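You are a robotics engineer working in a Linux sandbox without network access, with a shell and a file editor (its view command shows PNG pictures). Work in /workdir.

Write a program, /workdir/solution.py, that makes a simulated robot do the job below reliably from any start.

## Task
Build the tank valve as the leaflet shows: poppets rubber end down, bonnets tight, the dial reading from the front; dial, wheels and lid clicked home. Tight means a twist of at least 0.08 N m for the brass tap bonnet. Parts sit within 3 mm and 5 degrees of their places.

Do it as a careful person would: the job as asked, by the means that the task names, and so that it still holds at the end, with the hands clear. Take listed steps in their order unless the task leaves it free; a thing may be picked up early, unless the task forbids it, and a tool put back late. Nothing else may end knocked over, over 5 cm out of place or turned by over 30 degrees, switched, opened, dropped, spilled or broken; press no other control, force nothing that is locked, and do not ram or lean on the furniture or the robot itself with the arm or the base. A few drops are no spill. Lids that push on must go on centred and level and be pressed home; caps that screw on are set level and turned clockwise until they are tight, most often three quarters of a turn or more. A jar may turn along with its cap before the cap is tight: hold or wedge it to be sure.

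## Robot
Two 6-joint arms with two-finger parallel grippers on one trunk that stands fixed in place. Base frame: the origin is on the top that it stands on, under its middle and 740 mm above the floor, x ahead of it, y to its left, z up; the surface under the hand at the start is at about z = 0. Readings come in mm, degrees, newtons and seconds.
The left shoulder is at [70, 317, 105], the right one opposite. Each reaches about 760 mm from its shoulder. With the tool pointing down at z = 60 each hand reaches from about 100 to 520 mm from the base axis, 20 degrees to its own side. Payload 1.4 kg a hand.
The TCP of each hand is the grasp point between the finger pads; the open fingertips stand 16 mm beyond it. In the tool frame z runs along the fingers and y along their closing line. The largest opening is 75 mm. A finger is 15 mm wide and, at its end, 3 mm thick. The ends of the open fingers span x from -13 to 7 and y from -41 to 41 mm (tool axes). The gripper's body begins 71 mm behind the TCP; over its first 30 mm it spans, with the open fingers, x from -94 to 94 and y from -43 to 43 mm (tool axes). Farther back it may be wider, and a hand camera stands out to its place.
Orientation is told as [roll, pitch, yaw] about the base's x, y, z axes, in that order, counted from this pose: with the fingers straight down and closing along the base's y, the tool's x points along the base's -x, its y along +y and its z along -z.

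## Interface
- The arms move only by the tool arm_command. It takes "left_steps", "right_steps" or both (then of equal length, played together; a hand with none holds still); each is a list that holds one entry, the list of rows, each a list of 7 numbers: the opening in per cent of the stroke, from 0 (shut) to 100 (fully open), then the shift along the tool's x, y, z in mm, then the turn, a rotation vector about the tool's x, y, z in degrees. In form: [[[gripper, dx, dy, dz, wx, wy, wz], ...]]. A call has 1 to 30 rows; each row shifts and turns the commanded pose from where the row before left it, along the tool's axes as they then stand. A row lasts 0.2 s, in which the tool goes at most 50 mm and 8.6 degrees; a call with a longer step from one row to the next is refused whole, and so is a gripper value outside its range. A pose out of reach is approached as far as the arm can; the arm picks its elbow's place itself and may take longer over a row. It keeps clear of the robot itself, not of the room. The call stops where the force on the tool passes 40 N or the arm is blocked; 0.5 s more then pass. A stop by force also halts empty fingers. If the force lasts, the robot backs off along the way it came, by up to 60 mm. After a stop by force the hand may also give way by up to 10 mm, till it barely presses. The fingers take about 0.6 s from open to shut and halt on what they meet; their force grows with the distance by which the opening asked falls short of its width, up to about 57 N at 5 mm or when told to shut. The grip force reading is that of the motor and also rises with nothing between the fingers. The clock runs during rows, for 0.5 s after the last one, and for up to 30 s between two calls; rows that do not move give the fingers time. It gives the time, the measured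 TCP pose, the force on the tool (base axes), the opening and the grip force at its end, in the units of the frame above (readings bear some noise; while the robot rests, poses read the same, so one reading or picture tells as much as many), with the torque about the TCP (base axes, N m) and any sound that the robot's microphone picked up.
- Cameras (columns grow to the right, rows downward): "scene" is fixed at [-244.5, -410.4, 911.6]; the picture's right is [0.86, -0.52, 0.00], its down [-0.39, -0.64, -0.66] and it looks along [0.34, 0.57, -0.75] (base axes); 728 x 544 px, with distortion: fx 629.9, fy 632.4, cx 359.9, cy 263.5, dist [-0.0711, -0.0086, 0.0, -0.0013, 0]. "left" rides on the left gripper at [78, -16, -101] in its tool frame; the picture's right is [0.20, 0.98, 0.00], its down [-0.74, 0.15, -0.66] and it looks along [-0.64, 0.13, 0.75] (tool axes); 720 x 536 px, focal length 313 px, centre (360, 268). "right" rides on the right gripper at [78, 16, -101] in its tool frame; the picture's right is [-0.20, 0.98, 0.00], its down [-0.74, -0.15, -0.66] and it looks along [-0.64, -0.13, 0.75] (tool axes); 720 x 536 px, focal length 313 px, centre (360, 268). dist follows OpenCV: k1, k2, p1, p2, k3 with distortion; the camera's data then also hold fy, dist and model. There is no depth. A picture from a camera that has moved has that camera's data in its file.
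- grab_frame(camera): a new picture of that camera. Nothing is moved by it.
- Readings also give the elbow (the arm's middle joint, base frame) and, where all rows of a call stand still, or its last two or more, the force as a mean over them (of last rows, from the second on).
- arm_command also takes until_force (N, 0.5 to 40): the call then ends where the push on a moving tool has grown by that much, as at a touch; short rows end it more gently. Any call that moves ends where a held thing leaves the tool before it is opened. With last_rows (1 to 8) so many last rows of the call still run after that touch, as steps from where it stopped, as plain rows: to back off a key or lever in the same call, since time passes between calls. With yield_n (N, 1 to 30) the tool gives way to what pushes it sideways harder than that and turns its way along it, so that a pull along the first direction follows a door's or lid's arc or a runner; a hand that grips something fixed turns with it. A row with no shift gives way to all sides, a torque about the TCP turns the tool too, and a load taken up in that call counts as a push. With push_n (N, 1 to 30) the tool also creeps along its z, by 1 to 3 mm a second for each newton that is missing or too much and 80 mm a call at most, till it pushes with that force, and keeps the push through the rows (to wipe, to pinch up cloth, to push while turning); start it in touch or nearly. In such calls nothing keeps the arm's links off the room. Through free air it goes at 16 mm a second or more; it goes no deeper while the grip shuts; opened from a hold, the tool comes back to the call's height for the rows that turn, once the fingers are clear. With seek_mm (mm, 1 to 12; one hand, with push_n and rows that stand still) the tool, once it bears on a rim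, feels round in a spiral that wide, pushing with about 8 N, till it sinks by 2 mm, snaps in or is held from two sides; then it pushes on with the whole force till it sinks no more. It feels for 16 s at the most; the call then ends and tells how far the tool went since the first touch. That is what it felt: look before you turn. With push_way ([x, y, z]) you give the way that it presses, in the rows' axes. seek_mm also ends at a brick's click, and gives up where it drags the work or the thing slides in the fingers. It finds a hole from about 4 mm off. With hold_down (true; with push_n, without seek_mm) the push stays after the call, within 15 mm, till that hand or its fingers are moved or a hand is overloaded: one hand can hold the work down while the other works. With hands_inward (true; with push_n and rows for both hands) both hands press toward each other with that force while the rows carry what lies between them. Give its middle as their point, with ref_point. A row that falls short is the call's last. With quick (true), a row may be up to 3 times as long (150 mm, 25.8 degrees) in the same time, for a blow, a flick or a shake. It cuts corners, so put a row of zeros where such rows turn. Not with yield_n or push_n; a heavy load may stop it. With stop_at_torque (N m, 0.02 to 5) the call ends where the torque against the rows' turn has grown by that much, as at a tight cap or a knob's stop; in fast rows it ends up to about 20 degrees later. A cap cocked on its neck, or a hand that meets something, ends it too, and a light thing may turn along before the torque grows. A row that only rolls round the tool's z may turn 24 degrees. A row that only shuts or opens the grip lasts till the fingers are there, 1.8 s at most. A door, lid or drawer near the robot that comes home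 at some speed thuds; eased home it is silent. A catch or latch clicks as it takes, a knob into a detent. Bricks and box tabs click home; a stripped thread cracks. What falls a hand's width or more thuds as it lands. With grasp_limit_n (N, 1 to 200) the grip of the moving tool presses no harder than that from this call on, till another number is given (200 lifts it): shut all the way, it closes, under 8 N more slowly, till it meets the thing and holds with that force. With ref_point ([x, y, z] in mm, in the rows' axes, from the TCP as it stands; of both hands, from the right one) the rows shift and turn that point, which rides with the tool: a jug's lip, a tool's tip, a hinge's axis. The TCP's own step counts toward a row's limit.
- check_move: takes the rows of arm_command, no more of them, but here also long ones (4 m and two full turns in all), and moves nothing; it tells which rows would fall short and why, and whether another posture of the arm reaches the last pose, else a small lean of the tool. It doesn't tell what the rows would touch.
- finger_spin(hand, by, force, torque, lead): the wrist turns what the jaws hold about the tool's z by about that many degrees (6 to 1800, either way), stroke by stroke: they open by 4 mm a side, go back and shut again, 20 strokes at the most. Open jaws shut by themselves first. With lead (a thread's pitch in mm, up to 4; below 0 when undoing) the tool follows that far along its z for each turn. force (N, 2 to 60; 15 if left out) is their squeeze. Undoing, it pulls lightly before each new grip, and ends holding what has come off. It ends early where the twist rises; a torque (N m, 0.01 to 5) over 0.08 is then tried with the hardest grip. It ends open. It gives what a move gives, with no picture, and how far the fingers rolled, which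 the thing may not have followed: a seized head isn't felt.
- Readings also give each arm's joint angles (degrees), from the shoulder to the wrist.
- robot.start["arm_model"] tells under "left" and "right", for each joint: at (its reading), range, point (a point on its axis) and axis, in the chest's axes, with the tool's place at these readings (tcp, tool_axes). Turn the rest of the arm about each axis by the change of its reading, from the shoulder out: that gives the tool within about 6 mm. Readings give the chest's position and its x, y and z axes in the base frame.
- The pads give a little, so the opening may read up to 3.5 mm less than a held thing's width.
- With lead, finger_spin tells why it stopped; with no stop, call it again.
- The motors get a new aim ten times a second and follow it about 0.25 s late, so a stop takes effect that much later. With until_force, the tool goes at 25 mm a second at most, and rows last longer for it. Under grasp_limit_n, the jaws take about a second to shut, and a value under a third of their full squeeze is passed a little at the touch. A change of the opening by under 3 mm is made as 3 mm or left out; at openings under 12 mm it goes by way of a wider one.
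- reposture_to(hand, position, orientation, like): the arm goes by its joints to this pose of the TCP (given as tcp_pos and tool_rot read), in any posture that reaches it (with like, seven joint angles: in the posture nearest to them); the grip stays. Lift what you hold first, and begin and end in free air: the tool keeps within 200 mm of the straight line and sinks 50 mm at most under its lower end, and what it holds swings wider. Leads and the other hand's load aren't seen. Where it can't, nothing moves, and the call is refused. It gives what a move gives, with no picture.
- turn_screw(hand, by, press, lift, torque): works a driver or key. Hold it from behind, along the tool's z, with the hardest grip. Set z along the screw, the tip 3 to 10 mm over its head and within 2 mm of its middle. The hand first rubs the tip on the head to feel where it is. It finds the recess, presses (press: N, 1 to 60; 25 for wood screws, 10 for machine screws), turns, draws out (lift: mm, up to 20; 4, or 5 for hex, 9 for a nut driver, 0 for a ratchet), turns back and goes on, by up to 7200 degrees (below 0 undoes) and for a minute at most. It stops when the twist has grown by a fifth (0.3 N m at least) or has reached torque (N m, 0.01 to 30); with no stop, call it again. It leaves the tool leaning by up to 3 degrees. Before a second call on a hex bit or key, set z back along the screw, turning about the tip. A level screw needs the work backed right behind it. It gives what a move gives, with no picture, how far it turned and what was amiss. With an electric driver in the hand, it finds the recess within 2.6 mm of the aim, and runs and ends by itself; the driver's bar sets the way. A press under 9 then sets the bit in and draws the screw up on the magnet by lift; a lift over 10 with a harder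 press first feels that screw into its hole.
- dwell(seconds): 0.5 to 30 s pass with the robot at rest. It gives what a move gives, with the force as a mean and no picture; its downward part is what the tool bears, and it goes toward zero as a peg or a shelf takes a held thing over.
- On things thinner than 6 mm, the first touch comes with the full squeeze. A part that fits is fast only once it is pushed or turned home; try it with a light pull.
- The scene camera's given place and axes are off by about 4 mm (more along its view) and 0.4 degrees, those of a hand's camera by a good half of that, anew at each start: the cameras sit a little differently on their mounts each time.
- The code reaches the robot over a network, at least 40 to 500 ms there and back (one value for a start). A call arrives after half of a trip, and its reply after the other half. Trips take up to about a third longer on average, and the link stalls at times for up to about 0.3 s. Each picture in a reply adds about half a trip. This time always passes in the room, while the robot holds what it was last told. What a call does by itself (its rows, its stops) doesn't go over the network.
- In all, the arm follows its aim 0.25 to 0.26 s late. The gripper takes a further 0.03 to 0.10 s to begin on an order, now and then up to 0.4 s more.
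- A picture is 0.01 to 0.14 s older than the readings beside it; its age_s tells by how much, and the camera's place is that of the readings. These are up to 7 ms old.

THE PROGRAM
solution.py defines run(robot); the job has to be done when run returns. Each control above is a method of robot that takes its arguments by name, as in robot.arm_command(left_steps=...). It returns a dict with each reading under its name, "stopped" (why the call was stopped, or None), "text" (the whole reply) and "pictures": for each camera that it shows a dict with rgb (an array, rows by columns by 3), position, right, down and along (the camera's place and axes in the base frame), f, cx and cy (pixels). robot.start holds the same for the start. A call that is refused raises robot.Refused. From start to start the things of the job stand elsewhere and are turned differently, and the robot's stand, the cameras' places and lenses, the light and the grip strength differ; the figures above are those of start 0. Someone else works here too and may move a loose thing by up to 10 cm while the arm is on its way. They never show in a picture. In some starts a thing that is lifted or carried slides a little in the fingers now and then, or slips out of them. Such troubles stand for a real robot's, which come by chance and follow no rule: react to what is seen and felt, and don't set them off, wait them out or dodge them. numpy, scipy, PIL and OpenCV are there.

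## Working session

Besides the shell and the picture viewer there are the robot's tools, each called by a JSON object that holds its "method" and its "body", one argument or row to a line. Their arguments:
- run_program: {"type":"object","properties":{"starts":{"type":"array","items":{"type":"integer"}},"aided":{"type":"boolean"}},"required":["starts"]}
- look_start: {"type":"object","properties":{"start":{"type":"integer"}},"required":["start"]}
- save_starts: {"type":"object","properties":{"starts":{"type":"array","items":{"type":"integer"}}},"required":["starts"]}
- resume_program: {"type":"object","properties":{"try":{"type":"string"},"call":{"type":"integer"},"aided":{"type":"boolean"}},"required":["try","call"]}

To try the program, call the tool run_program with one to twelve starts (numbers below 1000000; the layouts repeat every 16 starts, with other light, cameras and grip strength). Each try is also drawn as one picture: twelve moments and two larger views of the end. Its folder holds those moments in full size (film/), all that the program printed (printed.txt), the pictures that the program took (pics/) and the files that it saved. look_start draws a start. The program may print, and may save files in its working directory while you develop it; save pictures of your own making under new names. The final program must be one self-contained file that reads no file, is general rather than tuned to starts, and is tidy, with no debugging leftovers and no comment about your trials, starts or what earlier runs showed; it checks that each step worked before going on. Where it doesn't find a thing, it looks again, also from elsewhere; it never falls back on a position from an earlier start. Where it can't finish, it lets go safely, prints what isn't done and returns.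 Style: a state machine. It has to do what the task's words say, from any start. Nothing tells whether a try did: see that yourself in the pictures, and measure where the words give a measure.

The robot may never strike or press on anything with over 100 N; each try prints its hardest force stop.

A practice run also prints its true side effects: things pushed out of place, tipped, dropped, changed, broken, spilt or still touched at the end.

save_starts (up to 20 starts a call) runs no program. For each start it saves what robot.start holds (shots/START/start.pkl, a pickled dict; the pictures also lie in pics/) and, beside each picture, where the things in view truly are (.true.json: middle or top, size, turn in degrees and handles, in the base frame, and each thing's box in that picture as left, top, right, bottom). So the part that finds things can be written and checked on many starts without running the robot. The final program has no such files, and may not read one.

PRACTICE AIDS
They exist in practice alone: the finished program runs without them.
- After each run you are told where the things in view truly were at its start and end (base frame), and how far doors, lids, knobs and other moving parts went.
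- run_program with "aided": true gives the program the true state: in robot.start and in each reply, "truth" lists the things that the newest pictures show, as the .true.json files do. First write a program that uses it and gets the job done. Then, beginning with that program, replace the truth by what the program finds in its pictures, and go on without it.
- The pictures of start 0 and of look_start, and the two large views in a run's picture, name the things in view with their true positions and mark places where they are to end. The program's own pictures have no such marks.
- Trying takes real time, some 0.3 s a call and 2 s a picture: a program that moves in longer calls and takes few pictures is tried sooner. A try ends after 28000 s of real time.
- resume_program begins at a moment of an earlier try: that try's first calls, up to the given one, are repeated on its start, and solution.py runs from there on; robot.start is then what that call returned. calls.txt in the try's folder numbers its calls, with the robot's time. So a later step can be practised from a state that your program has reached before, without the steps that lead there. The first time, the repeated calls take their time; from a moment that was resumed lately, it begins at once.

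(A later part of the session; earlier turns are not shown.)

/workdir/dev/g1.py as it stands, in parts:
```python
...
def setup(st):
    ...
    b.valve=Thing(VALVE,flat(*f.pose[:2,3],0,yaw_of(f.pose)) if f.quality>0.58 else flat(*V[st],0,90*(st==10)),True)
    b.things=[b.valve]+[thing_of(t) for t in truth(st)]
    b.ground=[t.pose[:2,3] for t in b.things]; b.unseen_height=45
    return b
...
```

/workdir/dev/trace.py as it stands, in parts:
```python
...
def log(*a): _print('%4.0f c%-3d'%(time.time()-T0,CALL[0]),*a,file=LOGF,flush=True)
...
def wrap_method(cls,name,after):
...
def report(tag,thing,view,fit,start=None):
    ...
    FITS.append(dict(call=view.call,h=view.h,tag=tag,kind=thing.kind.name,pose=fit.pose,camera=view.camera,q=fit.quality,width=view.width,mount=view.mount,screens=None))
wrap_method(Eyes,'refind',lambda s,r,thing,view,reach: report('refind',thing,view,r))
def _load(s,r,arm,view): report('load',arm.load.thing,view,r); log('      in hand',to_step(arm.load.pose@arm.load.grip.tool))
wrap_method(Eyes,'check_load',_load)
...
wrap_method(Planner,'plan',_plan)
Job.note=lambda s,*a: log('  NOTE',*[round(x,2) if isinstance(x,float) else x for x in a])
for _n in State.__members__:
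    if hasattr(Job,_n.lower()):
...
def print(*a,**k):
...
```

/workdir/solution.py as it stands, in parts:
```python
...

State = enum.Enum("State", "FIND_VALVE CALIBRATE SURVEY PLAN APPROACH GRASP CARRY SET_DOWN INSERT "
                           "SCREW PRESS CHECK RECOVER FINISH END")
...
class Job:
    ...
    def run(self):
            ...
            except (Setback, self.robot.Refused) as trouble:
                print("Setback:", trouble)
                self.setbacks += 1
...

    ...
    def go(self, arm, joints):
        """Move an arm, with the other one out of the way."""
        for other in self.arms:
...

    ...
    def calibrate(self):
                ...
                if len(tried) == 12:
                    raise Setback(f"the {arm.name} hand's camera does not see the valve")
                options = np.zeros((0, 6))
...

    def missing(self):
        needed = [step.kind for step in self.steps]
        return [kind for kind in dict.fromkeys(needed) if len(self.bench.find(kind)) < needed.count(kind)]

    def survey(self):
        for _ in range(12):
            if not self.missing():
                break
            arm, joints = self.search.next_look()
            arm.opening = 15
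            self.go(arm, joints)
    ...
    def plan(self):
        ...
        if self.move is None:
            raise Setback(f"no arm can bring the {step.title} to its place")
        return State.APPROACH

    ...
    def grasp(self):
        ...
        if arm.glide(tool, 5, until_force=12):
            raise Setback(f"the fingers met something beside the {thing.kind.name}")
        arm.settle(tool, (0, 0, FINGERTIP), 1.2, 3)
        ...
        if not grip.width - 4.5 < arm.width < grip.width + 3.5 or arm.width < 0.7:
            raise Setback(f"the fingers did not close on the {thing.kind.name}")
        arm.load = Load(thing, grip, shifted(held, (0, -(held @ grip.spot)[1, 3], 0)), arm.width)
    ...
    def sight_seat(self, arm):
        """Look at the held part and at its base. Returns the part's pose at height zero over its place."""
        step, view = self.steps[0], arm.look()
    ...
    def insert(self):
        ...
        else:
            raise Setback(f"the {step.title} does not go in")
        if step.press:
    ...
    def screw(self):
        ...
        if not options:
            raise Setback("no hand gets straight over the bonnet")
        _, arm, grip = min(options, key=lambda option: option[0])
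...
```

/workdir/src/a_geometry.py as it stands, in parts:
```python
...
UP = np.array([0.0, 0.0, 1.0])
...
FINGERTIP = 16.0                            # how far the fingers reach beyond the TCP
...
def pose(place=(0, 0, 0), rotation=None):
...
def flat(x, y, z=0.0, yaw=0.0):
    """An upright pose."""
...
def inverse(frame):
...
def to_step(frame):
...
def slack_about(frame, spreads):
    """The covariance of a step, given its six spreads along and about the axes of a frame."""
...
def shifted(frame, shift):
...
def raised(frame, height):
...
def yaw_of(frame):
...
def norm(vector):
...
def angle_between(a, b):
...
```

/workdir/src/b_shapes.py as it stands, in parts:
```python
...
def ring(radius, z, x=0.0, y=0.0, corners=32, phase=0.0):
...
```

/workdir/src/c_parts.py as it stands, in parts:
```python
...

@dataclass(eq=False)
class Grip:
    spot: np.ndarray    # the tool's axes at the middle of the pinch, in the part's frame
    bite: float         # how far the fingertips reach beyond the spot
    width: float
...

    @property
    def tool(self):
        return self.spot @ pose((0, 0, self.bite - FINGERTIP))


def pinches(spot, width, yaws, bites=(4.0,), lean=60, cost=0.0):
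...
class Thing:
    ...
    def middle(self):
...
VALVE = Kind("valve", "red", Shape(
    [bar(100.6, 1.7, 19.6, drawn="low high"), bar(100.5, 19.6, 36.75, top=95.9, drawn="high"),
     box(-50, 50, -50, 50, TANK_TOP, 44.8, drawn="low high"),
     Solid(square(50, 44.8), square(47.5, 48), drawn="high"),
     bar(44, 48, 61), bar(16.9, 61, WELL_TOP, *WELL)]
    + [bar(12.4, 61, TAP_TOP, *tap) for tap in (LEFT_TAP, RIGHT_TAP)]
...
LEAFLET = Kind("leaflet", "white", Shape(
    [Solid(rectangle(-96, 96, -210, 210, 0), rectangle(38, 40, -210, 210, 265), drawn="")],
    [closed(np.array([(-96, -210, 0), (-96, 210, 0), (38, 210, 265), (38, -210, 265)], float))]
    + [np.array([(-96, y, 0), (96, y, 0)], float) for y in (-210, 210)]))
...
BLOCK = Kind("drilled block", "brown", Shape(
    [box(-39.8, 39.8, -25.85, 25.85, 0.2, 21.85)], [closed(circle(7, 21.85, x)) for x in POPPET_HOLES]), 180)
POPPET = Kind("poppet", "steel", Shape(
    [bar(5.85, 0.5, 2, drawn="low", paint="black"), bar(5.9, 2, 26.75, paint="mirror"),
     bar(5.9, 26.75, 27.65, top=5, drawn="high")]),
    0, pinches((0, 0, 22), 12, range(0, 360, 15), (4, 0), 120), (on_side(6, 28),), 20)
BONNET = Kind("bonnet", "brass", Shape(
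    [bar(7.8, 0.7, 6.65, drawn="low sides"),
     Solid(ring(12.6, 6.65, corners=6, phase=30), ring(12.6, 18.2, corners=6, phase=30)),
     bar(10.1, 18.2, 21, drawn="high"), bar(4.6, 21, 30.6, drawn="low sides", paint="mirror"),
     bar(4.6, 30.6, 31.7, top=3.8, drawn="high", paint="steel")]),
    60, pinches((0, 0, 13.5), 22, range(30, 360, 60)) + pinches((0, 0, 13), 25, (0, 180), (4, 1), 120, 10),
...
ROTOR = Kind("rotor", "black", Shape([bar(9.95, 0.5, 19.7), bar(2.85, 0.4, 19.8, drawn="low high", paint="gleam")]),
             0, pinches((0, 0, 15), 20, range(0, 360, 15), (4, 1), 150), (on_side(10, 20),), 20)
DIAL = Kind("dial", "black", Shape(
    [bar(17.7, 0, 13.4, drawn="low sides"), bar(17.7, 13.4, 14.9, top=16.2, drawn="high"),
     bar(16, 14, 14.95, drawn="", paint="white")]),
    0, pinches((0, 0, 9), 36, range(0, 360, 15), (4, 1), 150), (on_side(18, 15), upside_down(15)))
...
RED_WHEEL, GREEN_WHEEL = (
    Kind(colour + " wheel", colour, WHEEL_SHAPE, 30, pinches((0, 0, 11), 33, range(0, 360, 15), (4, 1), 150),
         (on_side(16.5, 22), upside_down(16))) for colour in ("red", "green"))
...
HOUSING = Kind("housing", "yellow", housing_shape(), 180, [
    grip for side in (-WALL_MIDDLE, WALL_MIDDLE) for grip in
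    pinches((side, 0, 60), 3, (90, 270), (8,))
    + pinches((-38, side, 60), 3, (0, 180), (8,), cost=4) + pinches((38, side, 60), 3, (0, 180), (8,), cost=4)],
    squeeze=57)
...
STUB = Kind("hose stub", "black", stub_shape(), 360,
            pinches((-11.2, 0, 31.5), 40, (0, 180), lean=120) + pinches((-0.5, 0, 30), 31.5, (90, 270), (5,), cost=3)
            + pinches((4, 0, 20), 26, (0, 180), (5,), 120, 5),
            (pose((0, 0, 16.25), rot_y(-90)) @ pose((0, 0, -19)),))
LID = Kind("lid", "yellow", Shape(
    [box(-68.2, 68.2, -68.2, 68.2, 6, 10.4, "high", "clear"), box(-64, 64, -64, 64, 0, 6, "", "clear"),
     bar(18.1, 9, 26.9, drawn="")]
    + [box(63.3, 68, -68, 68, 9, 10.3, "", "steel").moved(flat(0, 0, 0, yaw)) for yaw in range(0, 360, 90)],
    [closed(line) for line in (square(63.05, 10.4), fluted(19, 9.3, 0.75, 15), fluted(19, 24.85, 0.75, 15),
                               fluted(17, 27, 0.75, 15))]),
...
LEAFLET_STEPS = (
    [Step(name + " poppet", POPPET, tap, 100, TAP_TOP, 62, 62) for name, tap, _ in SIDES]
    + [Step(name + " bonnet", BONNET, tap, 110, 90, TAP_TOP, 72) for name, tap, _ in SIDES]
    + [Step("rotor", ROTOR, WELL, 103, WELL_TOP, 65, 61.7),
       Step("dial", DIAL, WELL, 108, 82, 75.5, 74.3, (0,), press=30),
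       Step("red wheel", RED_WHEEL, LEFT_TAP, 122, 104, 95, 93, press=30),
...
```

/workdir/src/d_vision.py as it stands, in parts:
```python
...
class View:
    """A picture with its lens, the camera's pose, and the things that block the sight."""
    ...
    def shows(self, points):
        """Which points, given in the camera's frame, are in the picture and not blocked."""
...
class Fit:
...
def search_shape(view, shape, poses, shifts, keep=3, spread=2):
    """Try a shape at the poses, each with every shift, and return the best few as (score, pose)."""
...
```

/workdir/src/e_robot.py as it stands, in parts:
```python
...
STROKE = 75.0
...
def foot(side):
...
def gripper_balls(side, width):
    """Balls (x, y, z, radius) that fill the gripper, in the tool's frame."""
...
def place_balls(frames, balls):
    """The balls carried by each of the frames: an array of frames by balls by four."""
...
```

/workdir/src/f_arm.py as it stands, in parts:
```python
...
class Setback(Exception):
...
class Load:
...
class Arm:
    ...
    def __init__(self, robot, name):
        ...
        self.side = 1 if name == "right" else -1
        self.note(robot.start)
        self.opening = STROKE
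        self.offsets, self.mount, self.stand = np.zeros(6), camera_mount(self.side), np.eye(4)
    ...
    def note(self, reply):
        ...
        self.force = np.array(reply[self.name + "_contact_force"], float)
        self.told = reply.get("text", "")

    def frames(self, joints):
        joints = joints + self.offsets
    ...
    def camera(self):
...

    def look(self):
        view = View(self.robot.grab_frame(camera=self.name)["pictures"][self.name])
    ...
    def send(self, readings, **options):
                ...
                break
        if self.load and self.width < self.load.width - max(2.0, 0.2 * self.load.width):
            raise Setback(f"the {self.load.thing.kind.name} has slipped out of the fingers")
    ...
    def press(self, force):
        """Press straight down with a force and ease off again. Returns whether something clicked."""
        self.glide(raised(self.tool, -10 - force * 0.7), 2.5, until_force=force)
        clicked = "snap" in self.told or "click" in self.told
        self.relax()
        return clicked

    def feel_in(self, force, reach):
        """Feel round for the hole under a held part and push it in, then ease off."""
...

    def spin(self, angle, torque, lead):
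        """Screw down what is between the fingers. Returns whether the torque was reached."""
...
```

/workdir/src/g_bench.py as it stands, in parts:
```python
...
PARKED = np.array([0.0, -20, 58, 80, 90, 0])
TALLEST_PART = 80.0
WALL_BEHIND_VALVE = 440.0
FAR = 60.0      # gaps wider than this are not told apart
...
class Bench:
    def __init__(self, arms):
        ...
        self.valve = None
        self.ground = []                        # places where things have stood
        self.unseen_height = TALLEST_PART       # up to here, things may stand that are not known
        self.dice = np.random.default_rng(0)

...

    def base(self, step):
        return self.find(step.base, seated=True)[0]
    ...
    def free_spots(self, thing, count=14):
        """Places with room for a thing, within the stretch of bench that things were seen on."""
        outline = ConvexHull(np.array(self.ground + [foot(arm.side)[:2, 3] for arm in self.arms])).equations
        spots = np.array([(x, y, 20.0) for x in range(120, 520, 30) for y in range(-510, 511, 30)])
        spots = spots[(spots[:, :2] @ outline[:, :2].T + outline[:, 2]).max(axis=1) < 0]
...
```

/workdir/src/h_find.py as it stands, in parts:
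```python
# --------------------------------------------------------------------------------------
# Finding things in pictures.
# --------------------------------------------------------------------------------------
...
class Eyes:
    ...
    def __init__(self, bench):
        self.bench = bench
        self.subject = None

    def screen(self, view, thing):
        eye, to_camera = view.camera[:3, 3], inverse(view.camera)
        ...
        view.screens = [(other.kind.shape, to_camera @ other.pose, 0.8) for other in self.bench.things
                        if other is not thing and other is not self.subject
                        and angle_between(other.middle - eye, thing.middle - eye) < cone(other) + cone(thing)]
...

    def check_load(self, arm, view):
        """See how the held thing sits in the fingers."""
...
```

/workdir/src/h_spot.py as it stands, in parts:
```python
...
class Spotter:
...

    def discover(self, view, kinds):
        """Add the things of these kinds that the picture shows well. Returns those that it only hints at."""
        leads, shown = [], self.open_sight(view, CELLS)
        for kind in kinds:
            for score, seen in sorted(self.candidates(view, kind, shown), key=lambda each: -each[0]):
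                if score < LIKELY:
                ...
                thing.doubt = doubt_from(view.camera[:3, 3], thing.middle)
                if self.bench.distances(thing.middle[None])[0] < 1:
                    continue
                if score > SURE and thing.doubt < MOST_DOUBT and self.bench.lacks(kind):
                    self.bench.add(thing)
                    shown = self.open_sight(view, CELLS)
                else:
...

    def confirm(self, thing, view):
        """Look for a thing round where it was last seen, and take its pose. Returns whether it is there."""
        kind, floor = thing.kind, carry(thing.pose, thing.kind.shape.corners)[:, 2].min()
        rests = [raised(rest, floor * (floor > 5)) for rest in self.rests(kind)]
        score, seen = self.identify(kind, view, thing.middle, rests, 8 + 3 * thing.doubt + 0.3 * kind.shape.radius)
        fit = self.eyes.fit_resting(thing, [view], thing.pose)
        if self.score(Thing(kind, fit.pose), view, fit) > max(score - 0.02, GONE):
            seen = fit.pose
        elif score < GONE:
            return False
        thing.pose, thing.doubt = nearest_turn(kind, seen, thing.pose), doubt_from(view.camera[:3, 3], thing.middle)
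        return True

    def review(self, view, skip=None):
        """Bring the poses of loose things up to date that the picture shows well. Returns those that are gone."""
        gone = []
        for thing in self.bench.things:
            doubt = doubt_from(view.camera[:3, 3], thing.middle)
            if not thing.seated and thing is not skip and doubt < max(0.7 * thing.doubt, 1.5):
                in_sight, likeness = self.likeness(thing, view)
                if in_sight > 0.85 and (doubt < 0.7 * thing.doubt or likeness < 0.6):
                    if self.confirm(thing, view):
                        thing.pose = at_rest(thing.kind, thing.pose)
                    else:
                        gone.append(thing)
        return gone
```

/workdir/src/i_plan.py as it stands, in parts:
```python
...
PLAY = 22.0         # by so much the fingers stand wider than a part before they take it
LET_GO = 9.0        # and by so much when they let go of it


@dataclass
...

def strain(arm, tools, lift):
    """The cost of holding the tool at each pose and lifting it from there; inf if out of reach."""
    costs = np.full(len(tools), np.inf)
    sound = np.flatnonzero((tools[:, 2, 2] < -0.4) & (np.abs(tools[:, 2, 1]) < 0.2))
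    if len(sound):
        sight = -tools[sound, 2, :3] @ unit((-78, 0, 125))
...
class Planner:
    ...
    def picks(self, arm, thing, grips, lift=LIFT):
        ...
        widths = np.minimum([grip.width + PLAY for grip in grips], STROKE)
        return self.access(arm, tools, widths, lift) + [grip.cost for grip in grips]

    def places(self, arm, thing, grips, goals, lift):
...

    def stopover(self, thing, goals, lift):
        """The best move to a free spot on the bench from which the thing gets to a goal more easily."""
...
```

```bash
cd /workdir && python3 - <<'E'
p='src/h_find.py'; s=open(p).read()
s=s.replace(" and other is not self.subject","").replace("        self.subject = None\n","")
open(p,'w').write(s)
p='src/h_spot.py'; s=open(p).read()
i=s.index("    def confirm(self")
s=s[:i]+'''    def confirm(self, thing, view):
        """Look for a thing round where it was last seen. Take its pose, or strike it off if it is gone."""
        self.bench.things.remove(thing)
        kind, floor = thing.kind, carry(thing.pose, thing.kind.shape.corners)[:, 2].min()
        rests = [raised(rest, floor * (floor > 5)) for rest in self.rests(kind)]
        score, seen = self.identify(kind, view, thing.middle, rests, 8 + 3 * thing.doubt + 0.3 * kind.shape.radius)
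        fit = self.eyes.fit_resting(thing, [view], thing.pose)
        if self.score(Thing(kind, fit.pose), view, fit) > max(score - 0.02, GONE):
            seen = fit.pose
        elif score < GONE:
            return False
        thing.pose, thing.doubt = nearest_turn(kind, seen, thing.pose), doubt_from(view.camera[:3, 3], thing.middle)
        self.bench.things.append(thing)
        return True

    def review(self, view, skip=None):
        """Bring up to date the loose things that the picture shows well. Returns those that are gone."""
        gone = []
        for thing in [thing for thing in self.bench.things if not thing.seated and thing is not skip]:
            doubt = doubt_from(view.camera[:3, 3], thing.middle)
            in_sight, likeness = self.likeness(thing, view) if doubt < 3 else (0, 0)
            if in_sight > 0.85 and (doubt < 0.6 * thing.doubt or likeness < 0.5):
                if self.confirm(thing, view):
                    thing.pose = at_rest(thing.kind, thing.pose)
                else:
                    gone.append(thing)
        return gone
'''
s=s.replace('''                if self.bench.distances(thing.middle[None])[0] < 1:
                    continue
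                if score > SURE and thing.doubt < MOST_DOUBT and self.bench.lacks(kind):
                    self.bench.add(thing)
''','''                if self.bench.gaps(np.r_[thing.middle, 0][None]) < 1:
                    continue
                if score > SURE and thing.doubt < MOST_DOUBT and kind in self.bench.missing():
                    self.bench.things.append(thing)
                    self.bench.ground.append(thing.pose[:2, 3])
''')
s=s.replace('''    def discover(self, view, kinds):
        """Add the things of these kinds that the picture shows well. Returns those that it only hints at."""
        leads, shown = [], self.open_sight(view, CELLS)
        for kind in kinds:
''','''    def discover(self, view):
        """Add the missing things that the picture shows well. Returns those that it only hints at."""
        leads, shown = [], self.open_sight(view, CELLS)
        for kind in self.bench.missing():
''')
open(p,'w').write(s)

p='src/c_parts.py'; s=open(p).read()
s=s.replace('''

@dataclass(eq=False)
class Step:''','''
LOOSE_THINGS = {HOUSING: 1, LID: 1, BLOCK: 1, DIAL: 1, RED_WHEEL: 1, GREEN_WHEEL: 1,
                BONNET: 2, STUB: 2, ROTOR: 1, POPPET: 2}


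@dataclass(eq=False)
class Step:''')
open(p,'w').write(s)

p='src/g_bench.py'; s=open(p).read()
s=s.replace('''        self.ground = []                        # places where things have stood
        self.unseen_height = TALLEST_PART       # up to here, things may stand that are not known
''','''        self.ground = []        # places where things have stood
''')
s=s.replace('''    def base(self, step):''','''    def missing(self):
        return [kind for kind, count in LOOSE_THINGS.items()
                if sum(thing.kind is kind for thing in self.things) < count]

    @property
    def unseen_height(self):
        """Up to here things may stand that are not known."""
        return TALLEST_PART if HOUSING in self.missing() else SMALL_PART

    def base(self, step):''')
s=s.replace("TALLEST_PART = 80.0\n","TALLEST_PART, SMALL_PART = 80.0, 45.0\n")
s=s.replace("""        outline = ConvexHull(np.array(self.ground + [foot(arm.side)[:2, 3] for arm in self.arms])).equations
""","""        anchors = [self.valve.pose[:2, 3]] + [foot(arm.side)[:2, 3] for arm in self.arms]
        outline = ConvexHull(np.array(self.ground + anchors)).equations
""")
open(p,'w').write(s)

p='src/i_plan.py'; s=open(p).read()
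i=s.index("    def stopover(self")
s=s[:i]+'''    def stops(self, thing, rests):
        """Poses in which a thing could be put down, and the rest that each of them has."""
        found = [(flat(*spot, 0, yaw) @ rest, index) for spot in self.bench.free_spots(thing)
                 for index, rest in enumerate(rests) for yaw in range(0, 360, 30)]
        return np.array([stop for stop, _ in found]).reshape(-1, 4, 4), np.array([index for _, index in found], int)

    def stopover(self, thing, goals, lift):
        """The best move to a free spot on the bench from which the thing gets to a goal, in some more moves."""
        kind, arms = thing.kind, self.bench.arms
        rests = kind.rests[:1] if thing.pose[2, 2] > 0.9 else kind.rests
        stops, ways = self.stops(thing, rests)
        if not len(stops):
            return None
        own, extra = np.array([grip.tool for grip in kind.grips]), np.array([grip.cost for grip in kind.grips])
        balls = gripper_balls(1, 30)
        holds = np.full((len(arms), len(stops), len(own)), np.inf)      # costs by arm, stop and grip
        for index, rest in enumerate(rests):
            placed = place_balls(rest @ own, balls)
            usable = np.flatnonzero(((placed[..., 2] - placed[..., 3]).min(axis=1) > 0.9) & upright_enough(rest @ own))
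            tools = (stops[ways == index, None] @ own[usable]).reshape(-1, 4, 4)
            for costs, arm in zip(holds, arms):
                costs[np.ix_(ways == index, usable)] = strain(arm, tools, LIFT).reshape(np.sum(ways == index), -1)
        onward = np.array([self.places(arm, thing, kind.grips, goals, lift).min(axis=0) for arm in arms])
        for _ in range(3):
            values = STOP_COST + (holds + (onward + extra)[:, None]).min(axis=(0, 2))
            onward = np.minimum(onward, (holds + values[:, None]).min(axis=1))
        picks = np.array([self.picks(arm, thing, kind.grips) for arm in arms])
        totals = (holds + picks[:, None]).min(axis=(0, 2)) + values
        for index in np.argsort(totals)[:min(25, np.isfinite(totals).sum())]:
            move = self.move_to(thing, stops[index:index + 1], LIFT, False)
            if move:
                move.cost += values[index]
                return move
        return None

    def put_down(self, arm):
        """The best move that frees a hand of what it holds."""
        load = arm.load
        stops, ways = self.stops(load.thing, load.thing.kind.rests)
        if len(stops):
            costs = self.places(arm, load.thing, [load.grip], stops, LIFT)[:, 0] + STOP_COST * (ways > 0)
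            if costs.min() < np.inf:
                return Move(arm, load.thing, load.grip, stops[costs.argmin()], False, costs.min())
        return None

    def plan(self, step, things):
        """The best next move for a step, with one of the things that would do for it."""
        goals = np.array([step.seat(self.bench.base(step).pose, step.release, yaw) for yaw in step.yaws])
        lift = step.clear - step.release
        moves = list(filter(None, (self.move_to(thing, goals, lift, True) for thing in things)))
        if not moves or min(move.cost for move in moves) > 40:
            moves += filter(None, (self.stopover(thing, goals, lift) for thing in things))
        return min(moves, key=lambda move: move.cost, default=None)
'''
s=s.replace('''def strain(arm''','''def upright_enough(tools):
    return (tools[:, 2, 2] < -0.4) & (np.abs(tools[:, 2, 1]) < 0.2)


def strain(arm''')
s=s.replace("np.flatnonzero((tools[:, 2, 2] < -0.4) & (np.abs(tools[:, 2, 1]) < 0.2))\n    if","np.flatnonzero(upright_enough(tools))\n    if")
s=s.replace('''LET_GO = 9.0        # and by so much when they let go of it
''','''LET_GO = 9.0        # and by so much when they let go of it
STOP_COST = 15.0
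''')
s=s.replace('''        self.bench = bench

    def access''','''        self.bench = bench
        self.failed = []    # moves that came to nothing

    def access''')
s=s.replace('''        return self.access(arm, tools, widths, lift) + [grip.cost for grip in grips]
''','''        failed = [move.grip for move in self.failed if move.arm is arm]
        return self.access(arm, tools, widths, lift) + [grip.cost + 4 * failed.count(grip) for grip in grips]
''')
open(p,'w').write(s)
E
cat > src/j_search.py <<'E'

# --------------------------------------------------------------------------------------
# Where to look next for things that are missing.
# --------------------------------------------------------------------------------------

class Search:
    """The hope that a missing thing is at each of some places: cells of the bench, and leads."""

    def __init__(self, bench, centre, spreads):
        """spreads: pairs of a distance from the centre and the hope for a cell within it."""
        self.bench = bench
        cells = CELLS[::6, ::6].reshape(-1, 3)
        reach = np.min([np.linalg.norm(cells - foot(arm.side)[:3, 3], axis=1) for arm in bench.arms], axis=0)
        self.places = cells[(reach < 780) & bench.within(cells)]
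        away = np.linalg.norm(self.places[:, :2] - centre[:2], axis=1)
        self.hope = sum(share / (1 + (away / radius) ** 8) for radius, share in spreads)
        self.kinds = [None] * len(self.places)

    def chances(self, camera):
        """How likely a hand's camera at a pose is to show well enough what is at each place."""
        local = carry(inverse(camera), self.places)
        x, y = (local[:, :2] / np.maximum(local[:, 2:], 1)).T
        open_sight = (np.abs(x) < 1.05) & (-0.78 < y) & (y < 0.5) & ((y < -0.2) | (np.abs(x) > 0.45 + 0.6 * y))
        limit = np.where(np.equal(self.kinds, None), 8.0, MOST_DOUBT)
        return open_sight * np.clip(2 - 2 * doubt_from(camera[:3, 3], self.places) / limit, 0, 1)

    def looked(self, view, leads):
        if view.joints is not None:
            shown = view.shows(carry(inverse(view.camera), self.places))
            self.hope *= 1 - self.chances(view.camera) * np.where(shown, 0.85, 0.4)
        for score, thing in leads:
            hope = 700 * (score - LIKELY) + 10
            near = np.flatnonzero(np.linalg.norm(self.places - thing.middle, axis=1) < 35)
            if not any(self.kinds[index] is thing.kind for index in near):
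                self.places, self.hope = np.vstack([self.places, thing.middle]), np.r_[self.hope, hope]
                self.kinds.append(thing.kind)

    def next_look(self):
        """The arm and the joint angles that promise the most for the way."""
        missing = [None] + self.bench.missing()
        taken = self.bench.gaps(np.c_[self.places, np.zeros(len(self.places))][:, None]) < 3
        hope = self.hope * [kind in missing for kind in self.kinds] * ~taken + 1e-12
        options = []
        for index in self.bench.dice.choice(len(hope), 8, p=hope ** 1.5 / np.sum(hope ** 1.5)):
            for arm in self.bench.arms:
                rows = self.bench.vantages(arm, self.places[index], (200, 400), 400, alone=True)[:25]
                for joints, tool in zip(rows, arm.frames(rows)[-1] if len(rows) else ()):
                    gain = hope @ self.chances(tool @ arm.mount)
                    options.append((gain / (400 + route_length(arm.joints, [joints])), arm, joints))
        if not options:
            raise Setback("no arm can look where things may be")
        return max(options, key=lambda option: option[0])[1:]
E
cat > src/k_job.py <<'E'

# --------------------------------------------------------------------------------------
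# The job, as a state machine. Each state is a method that returns the next state.
# --------------------------------------------------------------------------------------

State = enum.Enum("State", "FIND_VALVE CALIBRATE SURVEY PLAN APPROACH GRASP CARRY SET_DOWN INSERT "
                           "SCREW CHECK RECOVER FINISH END")

TIGHT, PITCH = 0.2, 1.25    # N m that a bonnet is turned to, and mm that it sinks in a turn
HOVER = 3.0                 # a part is lined up this far over what it goes into
MOST_SETBACKS, MOST_MOVES, MOST_LOOKS = 12, 16, 30      # for one step


class Job:
    def __init__(self, robot):
        self.robot = robot
        self.arms = [Arm(robot, "left"), Arm(robot, "right")]
        self.bench = Bench(self.arms)
        self.eyes, self.planner = Eyes(self.bench), Planner(self.bench)
        self.spotter = Spotter(self.bench, self.eyes)
        self.calibration = self.search = self.move = None
        self.first_views = []               # those of the valve that the arms were calibrated by
        self.steps = list(LEAFLET_STEPS)    # those that are still to be done
        self.fast = False                   # whether the part at hand has clicked, or is tight
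        self.setbacks = self.moves = self.looks = 0

    def run(self):
        state = State.FIND_VALVE
        while state is not State.END:
            try:
                state = getattr(self, state.name.lower())()
            except (Setback, self.robot.Refused) as trouble:
                print("Setback:", trouble)
                self.setbacks += 1
                state = State.RECOVER if self.setbacks <= MOST_SETBACKS + 3 else State.END
        print("Not done: " + ", ".join(step.title for step in self.steps) if self.steps else "The valve is built.")

    def park(self, arm):
        if np.abs(arm.joints - PARKED).max() > 8:
            self.bench.travel(arm, PARKED)

    def go(self, arm, joints):
        """Move an arm, with the other one out of the way."""
        for other in self.arms:
            if other is not arm:
                self.park(other)
        self.bench.travel(arm, np.ravel(joints))

    def overview(self):
        return View(self.robot.grab_frame(camera="scene")["pictures"]["scene"])

    # Getting to know the bench --------------------------------------------------------

    def find_valve(self):
        views = [View(self.robot.start["pictures"]["scene"])]
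        for arm in self.arms:
            if arm.opening == STROKE:
                arm.find_fingers()
            arm.opening = 15
            self.bench.travel(arm, PARKED + (35 * (self.setbacks % 3), 0, 0, 0, 0, 0))
        views.append(self.overview())
        fit = max(map(find_valve, views), key=lambda fit: fit.quality)
        if fit.quality < 0.5:
            fit = max((find_valve(arm.look(), (20, 20, 20, 5, 5, 8)) for arm in self.arms), key=lambda fit: fit.quality)
        if fit.quality < 0.5:
            raise Setback("the valve is not to be seen")
        valve = self.bench.valve = Thing(VALVE, flat(*fit.pose[:2, 3], 0, yaw_of(fit.pose)), True)
        fit = max((find_leaflet(view, valve.pose) for view in views), key=lambda fit: fit.quality)
        self.bench.things += [valve, Thing(LEAFLET, flat(*fit.pose[:2, 3], 0, yaw_of(fit.pose)), True)]
        self.calibration = Calibration(self.arms, valve)
        return State.CALIBRATE

    def calibrate(self):
        valve = self.bench.valve
        for arm in self.arms:
            tried = [joints for joints, *_ in arm.sightings]
            while len(arm.sightings) < 7:
                if len(tried) > len(arm.sightings) + 4:
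                    raise Setback(f"the {arm.name} hand's camera does not see the valve")
                options = np.zeros((0, 6))
                for distances in ((180, 290), (290, 400), (400, 560)):
                    if len(options) < 25:
                        options = np.vstack([options, self.bench.vantages(
                            arm, carry(valve.pose, (0, 0, 55)), distances, room=45 if len(arm.sightings) < 3 else 20,
                            alone=True)])
                if not len(options):
                    raise Setback(f"the {arm.name} hand cannot look at the valve")
                merit = [min([route_length(option, [old]) for old in tried], default=0)
                         - 0.25 * route_length(arm.joints, [option]) for option in options]
                tried.append(options[np.argmax(merit)])
                self.go(arm, tried[-1])
                view = arm.look()
                fit = see_valve(view, VALVE.shape, valve.pose, search=True)
                if fit.quality > 0.58:
                    self.calibration.add(arm, view, fit)
                    self.first_views.append((arm, view))
        self.search = Search(self.bench, valve.middle, [(480, 1.0)])
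        for arm, view in self.first_views:
            view.camera = arm.frames(view.joints)[-1][0] @ arm.mount
        for _, view in sorted(self.first_views, key=lambda each: -each[1].camera[2, 3]):
            self.take_in(view)
        self.take_in(self.overview())
        return State.SURVEY

    def take_in(self, view):
        """Learn what a picture tells of the loose things."""
        for thing in self.spotter.review(view):
            self.miss(thing)
        self.search.looked(view, self.spotter.discover(view))

    def miss(self, thing):
        """Begin a search for a thing that is not where it was."""
        if thing in self.bench.things:
            self.bench.things.remove(thing)
        self.search = Search(self.bench, thing.middle, [(130, 1.0), (260, 0.2), (600, 0.04)])
        self.looks = 0

    def survey(self):
        missing = set(self.bench.missing()) - {BLOCK}
        if not missing or self.looks >= MOST_LOOKS / 2 and self.bench.find(self.steps[0].kind):
            return State.PLAN
        if self.looks >= MOST_LOOKS:
            print(f"The {self.steps[0].title} is nowhere to be seen.")
            return State.FINISH
        self.looks += 1
        arm, joints = self.search.next_look()
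        arm.opening = 15
        self.go(arm, joints)
        if self.looks % 4 == 0:
            self.take_in(self.overview())
        if self.looks == 8:
            self.spotter.upset |= missing
        self.take_in(arm.look())
        return State.SURVEY

    # Fetching a part ------------------------------------------------------------------

    def plan(self):
        self.moves += 1
        if not self.steps or self.moves > MOST_MOVES:
            return State.FINISH
        step, self.fast = self.steps[0], False
        self.move = self.planner.plan(step, self.bench.find(step.kind))
        if self.move is None:
            for thing in self.bench.find(step.kind):
                self.miss(thing)
            raise Setback(f"no arm can bring the {step.title} to its place")
        return State.APPROACH

    def approach(self):
        arm, thing, grip = self.move.arm, self.move.thing, self.move.grip
        arm.opening = min(grip.width + PLAY, STROKE)
        self.go(arm, arm.joints_for(raised(thing.pose @ grip.tool, LIFT)))
        expected, view = thing.pose, arm.look()
        if not self.spotter.confirm(thing, view):
            self.miss(thing)
            self.take_in(view)
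            return State.SURVEY
        for other in self.spotter.review(view, skip=thing):
            self.miss(other)
            return State.SURVEY
        change = to_step(inverse(expected) @ thing.pose)
        if norm(thing.middle - carry(expected, thing.kind.shape.middle)) > 8 or norm(change[3:]) > 6:
            thing.pose = at_rest(thing.kind, thing.pose)
            return State.PLAN
        return State.GRASP

    def grasp(self):
        arm, thing, grip = self.move.arm, self.move.thing, self.move.grip
        tool = thing.pose @ grip.tool
        arm.glide(raised(tool, 25))
        if arm.glide(tool, 5, until_force=12):
            raise Setback(f"the fingers met something beside the {thing.kind.name}")
        arm.settle(tool, (0, 0, FINGERTIP), 1.2, 3)
        held = inverse(arm.tool) @ thing.pose
        arm.set_fingers(0, grasp_limit_n=thing.kind.squeeze)
        if not grip.width - 4.5 < arm.width < grip.width + 3.5 or arm.width < 0.7:
            raise Setback(f"the fingers did not close on the {thing.kind.name}")
        arm.load = Load(thing, grip, shifted(held, (0, -(held @ grip.spot)[1, 3], 0)), arm.width)
        arm.rise(LIFT, 10)
        self.eyes.check_load(arm, arm.look())
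        return State.CARRY

    def carry(self):
        arm, step = self.move.arm, self.steps[0]
        lift = step.clear - step.release if self.move.final else LIFT
        self.go(arm, arm.joints_for(raised(self.move.goal, lift) @ inverse(arm.load.pose)))
        return State.INSERT if self.move.final else State.SET_DOWN

    def let_go(self, arm, lift):
        arm.relax()
        load, arm.load = arm.load, None
        load.thing.pose = arm.tool @ load.pose
        arm.set_fingers(load.grip.width + LET_GO)
        arm.rise(lift)

    def set_down(self):
        arm, thing = self.move.arm, self.move.thing
        self.eyes.check_load(arm, arm.look())
        tool = self.move.goal @ inverse(arm.load.pose)
        arm.glide(raised(tool, 8), 10)
        arm.glide(raised(tool, -4), 2, until_force=5)
        self.let_go(arm, LIFT)
        thing.pose = at_rest(thing.kind, thing.pose)
        self.spotter.upset.add(thing.kind)
        return State.RECOVER

    # Putting it in --------------------------------------------------------------------

    def see_base(self, view):
        base = self.bench.base(self.steps[0])
        return self.eyes.fit(base, [view], base.pose, slack_about(pose((0, 0, 70)), (2, 2, 2, 0.4, 0.4, 0.6)))

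    def yaw_on_base(self, placed):
        return yaw_of(inverse(self.bench.base(self.steps[0]).pose) @ placed)

    def sight_seat(self, arm):
        """Look at the held part and at its base. Returns the part's pose at height zero over its place."""
        view = arm.look()
        self.eyes.check_load(arm, view)
        return self.steps[0].seat(self.see_base(view).pose, 0, self.yaw_on_base(self.move.goal))

    def insert(self):
        arm, thing, step = self.move.arm, self.move.thing, self.steps[0]
        tool_at = lambda height: seat @ pose(UP * height) @ inverse(arm.load.pose)
        depth = lambda: (inverse(seat) @ arm.tool @ arm.load.pose)[2, 3]
        seat, arm.clicked = self.sight_seat(arm), False
        for height in np.arange(step.clear, step.mouth + HOVER + 10, -25):
            arm.settle(tool_at(height), arm.load.pose[:3, 3], 2.5, 1)
        arm.glide(tool_at(step.mouth + HOVER), 5, until_force=10)
        for attempt in range(7):
            seat = self.sight_seat(arm)
            if attempt > 1:
                seat = seat @ pose(0.4 * attempt * ring(0.6, 0, corners=3, phase=40 * attempt)[attempt % 3])
            arm.settle(tool_at(step.mouth + HOVER - 1), arm.load.pose[:3, 3], 0.5)
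            for height in (step.mouth - 3, step.release - 3):
                if arm.glide(tool_at(height), 2, until_force=7):
                    break
            if depth() < step.release + 2:
                break
            seat = self.sight_seat(arm)
            if depth() < step.mouth - 3:
                break
            arm.glide(raised(arm.tool, step.mouth + HOVER - depth()), 3)
        else:
            raise Setback(f"the {step.title} does not go in")
        if step.press:
            arm.press(step.press)
        self.fast = arm.clicked
        self.let_go(arm, step.clear - step.release)
        height = step.release if step.kind is BONNET else step.home
        thing.pose, thing.seated = step.seat(self.bench.base(step).pose, height, self.yaw_on_base(thing.pose)), True
        return State.CHECK

    def screw(self):
        thing, step = self.move.thing, self.steps[0]
        midway = step.seat(self.bench.valve.pose, (step.release + step.home) / 2, self.yaw_on_base(thing.pose))
        grips = [grip for grip in BONNET.grips if grip.spot[2, 2] < -0.999 and grip.width < 23]
        options = [(cost + 0.02 * abs(arm.joints_for(midway @ grip.tool)[0, 5]), arm, grip)
                   for arm in self.arms for cost, grip in zip(self.planner.picks(arm, thing, grips, 25), grips)
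                   if cost < np.inf]
        if not options:
            raise Setback("no hand gets straight over the bonnet")
        _, arm, grip = min(options, key=lambda option: option[0])
        self.move.arm, arm.opening = arm, grip.width + 12
        self.go(arm, arm.joints_for(raised(midway @ grip.tool, 25)))
        tool = self.see_base(arm.look()).pose @ inverse(self.bench.valve.pose) @ midway @ grip.tool
        stalls = 0
        for _ in range(9):
            tool = tool @ flat(0, 0, 0, yaw_of(inverse(tool) @ arm.tool))
            if arm.glide(tool, 5, until_force=12):
                raise Setback("the fingers met something beside the bonnet")
            arm.settle(tool, (0, 0, FINGERTIP), 1.0, 3)
            stalls = stalls + 1 if arm.spin(290, TIGHT, PITCH) else 0
            if stalls == 2:
                break
        self.fast = stalls == 2
        arm.rise(25)
        return State.CHECK

    def check(self):
        arm, thing, step = self.move.arm, self.move.thing, self.steps[0]
        view = arm.look()
        base = self.bench.base(step).pose @ inverse(self.see_base(view).pose)
        view.camera = base @ view.camera
        fit = self.eyes.fit_seated(thing, view)
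        thing.pose = fit.pose
        if fit.quality < POOR_FIT:
            self.spotter.upset.add(thing.kind)
            self.miss(thing)
            raise Setback(f"the {step.title} has not stayed in its place")
        turned = self.yaw_on_base(fit.pose if len(step.yaws) > 4 else self.move.goal)
        off = to_step(inverse(step.seat(self.bench.base(step).pose, step.home, turned)) @ fit.pose)
        straight = norm(off[:2]) < 2.5 and norm(off[3:]) < 4.5
        if straight and step.kind is BONNET and off[2] < 8 and (off[2] > 2 or not self.fast):
            self.moves += 4
            return State.SCREW if self.moves <= MOST_MOVES else State.FINISH
        if not straight or off[2] > 2.5 or step.press and not self.fast and off[2] > 1:
            thing.seated = False
            raise Setback(f"the {step.title} does not sit right")
        self.steps.pop(0)
        self.setbacks = self.moves = 0
        self.planner.failed.clear()
        return State.SURVEY if self.steps else State.FINISH

    # Getting out of trouble -----------------------------------------------------------

    def recover(self):
        for arm in self.arms:
            if arm.load and arm.slipped:
                load, arm.load = arm.load, None
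                load.thing.pose = arm.tool @ load.pose
                self.spotter.upset.add(load.thing.kind)
                self.miss(load.thing)
            if arm.load:
                self.planner.failed.append(self.move)
                arm.rise(max(0.0, 150 - arm.tool[2, 3]) / 2)
                self.move = self.planner.put_down(arm)
                if self.move is None:
                    raise Setback(f"there is no place to put the {arm.load.thing.kind.name} down")
                return State.CARRY
            if self.move and arm is self.move.arm and self.bench.room(arm, arm.joints, arm.width)[0][0] < 10:
                self.planner.failed.append(self.move)
                arm.set_fingers(max(arm.opening, arm.width + LET_GO))
                arm.rise(30)
        if self.setbacks >= MOST_SETBACKS or not self.steps:
            return State.FINISH
        return State.SURVEY if self.search else State.CALIBRATE if self.calibration else State.FIND_VALVE

    def finish(self):
        for arm in sorted(self.arms, key=lambda arm: arm.tool[2, 3]):
            self.park(arm)
        return State.END


def run(robot):
    Job(robot).run()
E
python3 - <<'E'
p='/workdir/src/f_arm.py'; s=open(p).read()
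s=s.replace('''        self.note(robot.start)
        self.opening''','''        self.clicked = False    # whether a click was heard since this was last cleared
        self.note(robot.start)
        self.opening''')
s=s.replace('''        self.told = reply.get("text", "")
''','''        self.told = reply.get("text", "")
        self.clicked |= "snap" in self.told or "click" in self.told
''')
s=s.replace('''    def look(self):''','''    @property
    def slipped(self):
        return self.width < self.load.width - max(2.0, 0.2 * self.load.width)

    def look(self):''')
s=s.replace("if self.load and self.width < self.load.width - max(2.0, 0.2 * self.load.width):","if self.load and self.slipped:")
s=s.replace('''and ease off again. Returns whether something clicked."""''','''and ease off again."""''')
s=s.replace('''        clicked = "snap" in self.told or "click" in self.told
        self.relax()
        return clicked
''','''        self.relax()
''')
i=s.index("    def feel_in"); j=s.index("    def spin")
s=s[:i]+s[j:]
open(p,'w').write(s)
p='/workdir/src/h_find.py'; s=open(p).read()
s=s.replace('''    def check_load''','''    def fit_seated(self, thing, view):
        """Fit a part where it was put in, unless it is seen clearly better higher up or lower down."""
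        kind, leeway = thing.kind, (0.7, 0.7, 3, 2, 2, 4)
        turns = [thing.pose @ flat(0, 0, 0, yaw) for yaw in (range(0, kind.period, 6) if 0 < kind.period < 90 else [0])]
        self.screen(view, thing)
        best = (-1.0, None)
        for heights, odds in ((range(-2, 3), 1.0), (range(-6, 25), 0.9)):
            for _, start in search_shape(view, kind.shape, turns, np.outer(heights, UP), keep=2):
                fit = self.fit(thing, [view], start, leeway)
                best = max(best, (odds * fit.quality, fit), key=lambda each: each[0])
        return best[1] or Fit(thing.pose, 0.0, 0, np.zeros((6, 6)))

    def check_load''')
open(p,'w').write(s)
p='/workdir/dev/trace.py'; s=open(p).read()
s=s.replace("wrap_method(Eyes,'refind',lambda s,r,thing,view,reach: report('refind',thing,view,r))\n",'''def _conf(s,r,thing,view):
    log('   confirm',thing.kind.name,r,'at',thing.middle,'tilt %.0f yaw %.0f'%(angle_between(thing.pose[:3,2],UP),yaw_of(thing.pose)),'doubt %.1f'%thing.doubt,'scores',np.array(sorted(SC)[::-1][:4]).round(2).tolist()); SC.clear()
    FITS.append(dict(call=view.call,h=view.h,tag='confirm' if r else 'GONE',kind=thing.kind.name,pose=thing.pose,camera=view.camera,q=0,width=view.width,mount=view.mount))
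SC=[]
wrap_method(Spotter,'score',lambda s,r,*a: SC.append(r))
_cf=Spotter.confirm
Spotter.confirm=lambda s,t,v:(SC.clear(),_cf(s,t,v))[1]
wrap_method(Spotter,'confirm',_conf)
_disc=Spotter.discover
def disc(s,view):
    old=list(s.bench.things); known=[(t.kind.name,t.pose) for t in old]; L=_disc(s,view)
    FITS.append(dict(call=view.call,h=view.h,tag='survey',kind=None,pose=None,camera=view.camera,q=0,width=view.width,mount=view.mount,truth=view.truth,things=known))
    for t in s.bench.things:
        if t not in old:
            log('   FOUND in',view.call,t.kind.name,t.middle,'tilt %.0f yaw %.0f'%(angle_between(t.pose[:3,2],UP),yaw_of(t.pose)),'doubt %.1f'%t.doubt)
            FITS.append(dict(call=view.call,h=view.h,tag='found',kind=t.kind.name,pose=t.pose,camera=view.camera,q=0,width=view.width,mount=view.mount))
    log('   view',view.call,'leads',[(t.kind.name,round(sc,2),t.middle[:2].round().tolist()) for sc,t in L],'missing',[k.name for k in s.bench.missing()])
    return L
Spotter.discover=disc
def _ov(s,v): v.call=CALL[0]; v.h='scene'; v.width=0; v.mount=np.eye(4); v.truth=[]
wrap_method(Job,'overview',_ov)
def _seat(s,r,thing,view): report('check',thing,view,r); log('      off',to_step(inverse(thing.pose)@r.pose))
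wrap_method(Eyes,'fit_seated',_seat)
_fv=find_valve
def find_valve(*a):
    f=_fv(*a); log('   valve q %.2f'%f.quality,to_step(f.pose)); return f
''')
s=s.replace("Job.note=lambda s,*a: log('  NOTE',*[round(x,2) if isinstance(x,float) else x for x in a])\n","""def _ss(s,seat,arm): log('      over seat',to_step(inverse(seat)@arm.tool@arm.load.pose))
wrap_method(Job,'sight_seat',_ss)
""")
open(p,'w').write(s)
p='/workdir/dev/g1.py'; s=open(p).read()
s=s.replace("b.things=[b.valve]+","b.things+=[b.valve]+").replace("b.ground=[t.pose[:2,3] for t in b.things]; b.unseen_height=45","b.ground=[t.pose[:2,3] for t in b.things[2:] if t.kind is not LEAFLET]")
open(p,'w').write(s)
E
cat dev/build.sh; time OMP_NUM_THREADS=1 python3 dev/g1.py > /tmp/g1.txt; grep -c . /tmp/g1.txt; grep "==\|NO PLAN\|RELAY" /tmp/g1.txt | cut -c1-150
```

```text
#!/bin/bash
# build.sh [extra dev files]  -> solution.py
cd /workdir; cat src/*.py "$@" > solution.py; python3 -m py_compile solution.py && wc -l solution.py
219
== 0 valve [312.44 239.33   0.     0.     0.    -0.51]
  right bonnet     left  cost  57.0 from [255. 500.] tilt 8/8 bite 4 RELAY [458. 194.  11.] 0.5s
  right bonnet     left  cost  56.8 from [458. 194.] tilt 0/0 bite 4 RELAY [458. 194.  11.] 0.6s
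  right bonnet     left  cost  56.8 from [458. 194.] tilt 0/0 bite 4 RELAY [458. 194.  11.] 0.6s
== 1 valve [ 310.97 -307.93    0.      0.      0.      0.56]
== 2 valve [ 316.52 -106.45    0.      0.      0.      0.4 ]
  right hose stub  right cost  19.5 from [ 236. -237.] tilt 0/0 bite 4.0 RELAY [ 300. -450.    0.] 0.2s
== 3 valve [ 320.44 -106.9     0.      0.      0.     -0.93]
== 4 valve [ 316.17 -101.84    0.      0.      0.     -0.93]
== 5 valve [ 320.75 -298.31    0.      0.      0.      0.2 ]
  right bonnet     right cost  62.1 from [182.  26.] tilt 15/15 bite 1 RELAY [ 188. -374.   11.] 0.6s
== 6 valve [ 315. -214.    0.    0.    0.    0.]
  right bonnet     left  cost  47.2 from [280. 169.] tilt 52/38 bite 4 RELAY [120. 120.   0.] 0.6s
  right hose stub: NO PLAN [array([ 243., -303.,    0.,    0.,    0.,  -65.])]
== 7 valve [ 315. -184.    0.    0.    0.    0.]
  left hose stub: NO PLAN [array([ 400., -236.,    0.,    0.,    0.,  120.])]
== 8 valve [315.  -7.   0.   0.   0.   0.]
== 9 valve [308.32  -0.1    0.     0.     0.     0.38]
== 10 valve [500.23 -85.82   0.     0.     0.    89.82]
  right bonnet     left  cost  57.4 from [ 122. -154.] tilt 15/15 bite 4 RELAY [172. -16.  11.] 0.3s
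  housing: NO PLAN [array([753.,  14.,   0.,   0.,   0., -81.])]
  left hose stub: NO PLAN [array([ 615., -125.,    0.,   -0.,   -0., -141.]), array([ 750., -116.,    0.,   -0.,   -0., -120.])]
  right hose stub: NO PLAN [array([ 750., -116.,    0.,   -0.,   -0., -120.])]
== 11 valve [307.55 -12.76   0.     0.     0.    -0.74]
  left bonnet      left  cost  57.3 from [235. 298.] tilt 8/8 bite 4 RELAY [256. 120.  11.] 0.6s
== 12 valve [ 313.29 -101.48    0.      0.      0.      0.13]
  right bonnet     left  cost  57.2 from [358. 174.] tilt 0/0 bite 4 RELAY [390. 196.  11.] 0.6s
  right hose stub  right cost  23.4 from [ 148. -333.] tilt 15/15 bite 5 RELAY [ 300. -450.    0.] 0.2s
== 13 valve [316.61 -14.7    0.     0.     0.    -0.43]
  left hose stub   right cost  19.7 from [ 414. -225.] tilt 0/0 bite 4.0 RELAY [120.  90.   0.] 0.5s
== 14 valve [ 305.94 -205.65    0.      0.      0.     -0.37]
  right hose stub  right cost  19.5 from [ 267. -313.] tilt 0/0 bite 4.0 RELAY [ 270. -510.    0.] 0.2s
== 15 valve [ 320.19 -103.45    0.      0.      0.     -0.38]
real	0m44.745s
user	1m21.082s
sys	0m2.238s
```

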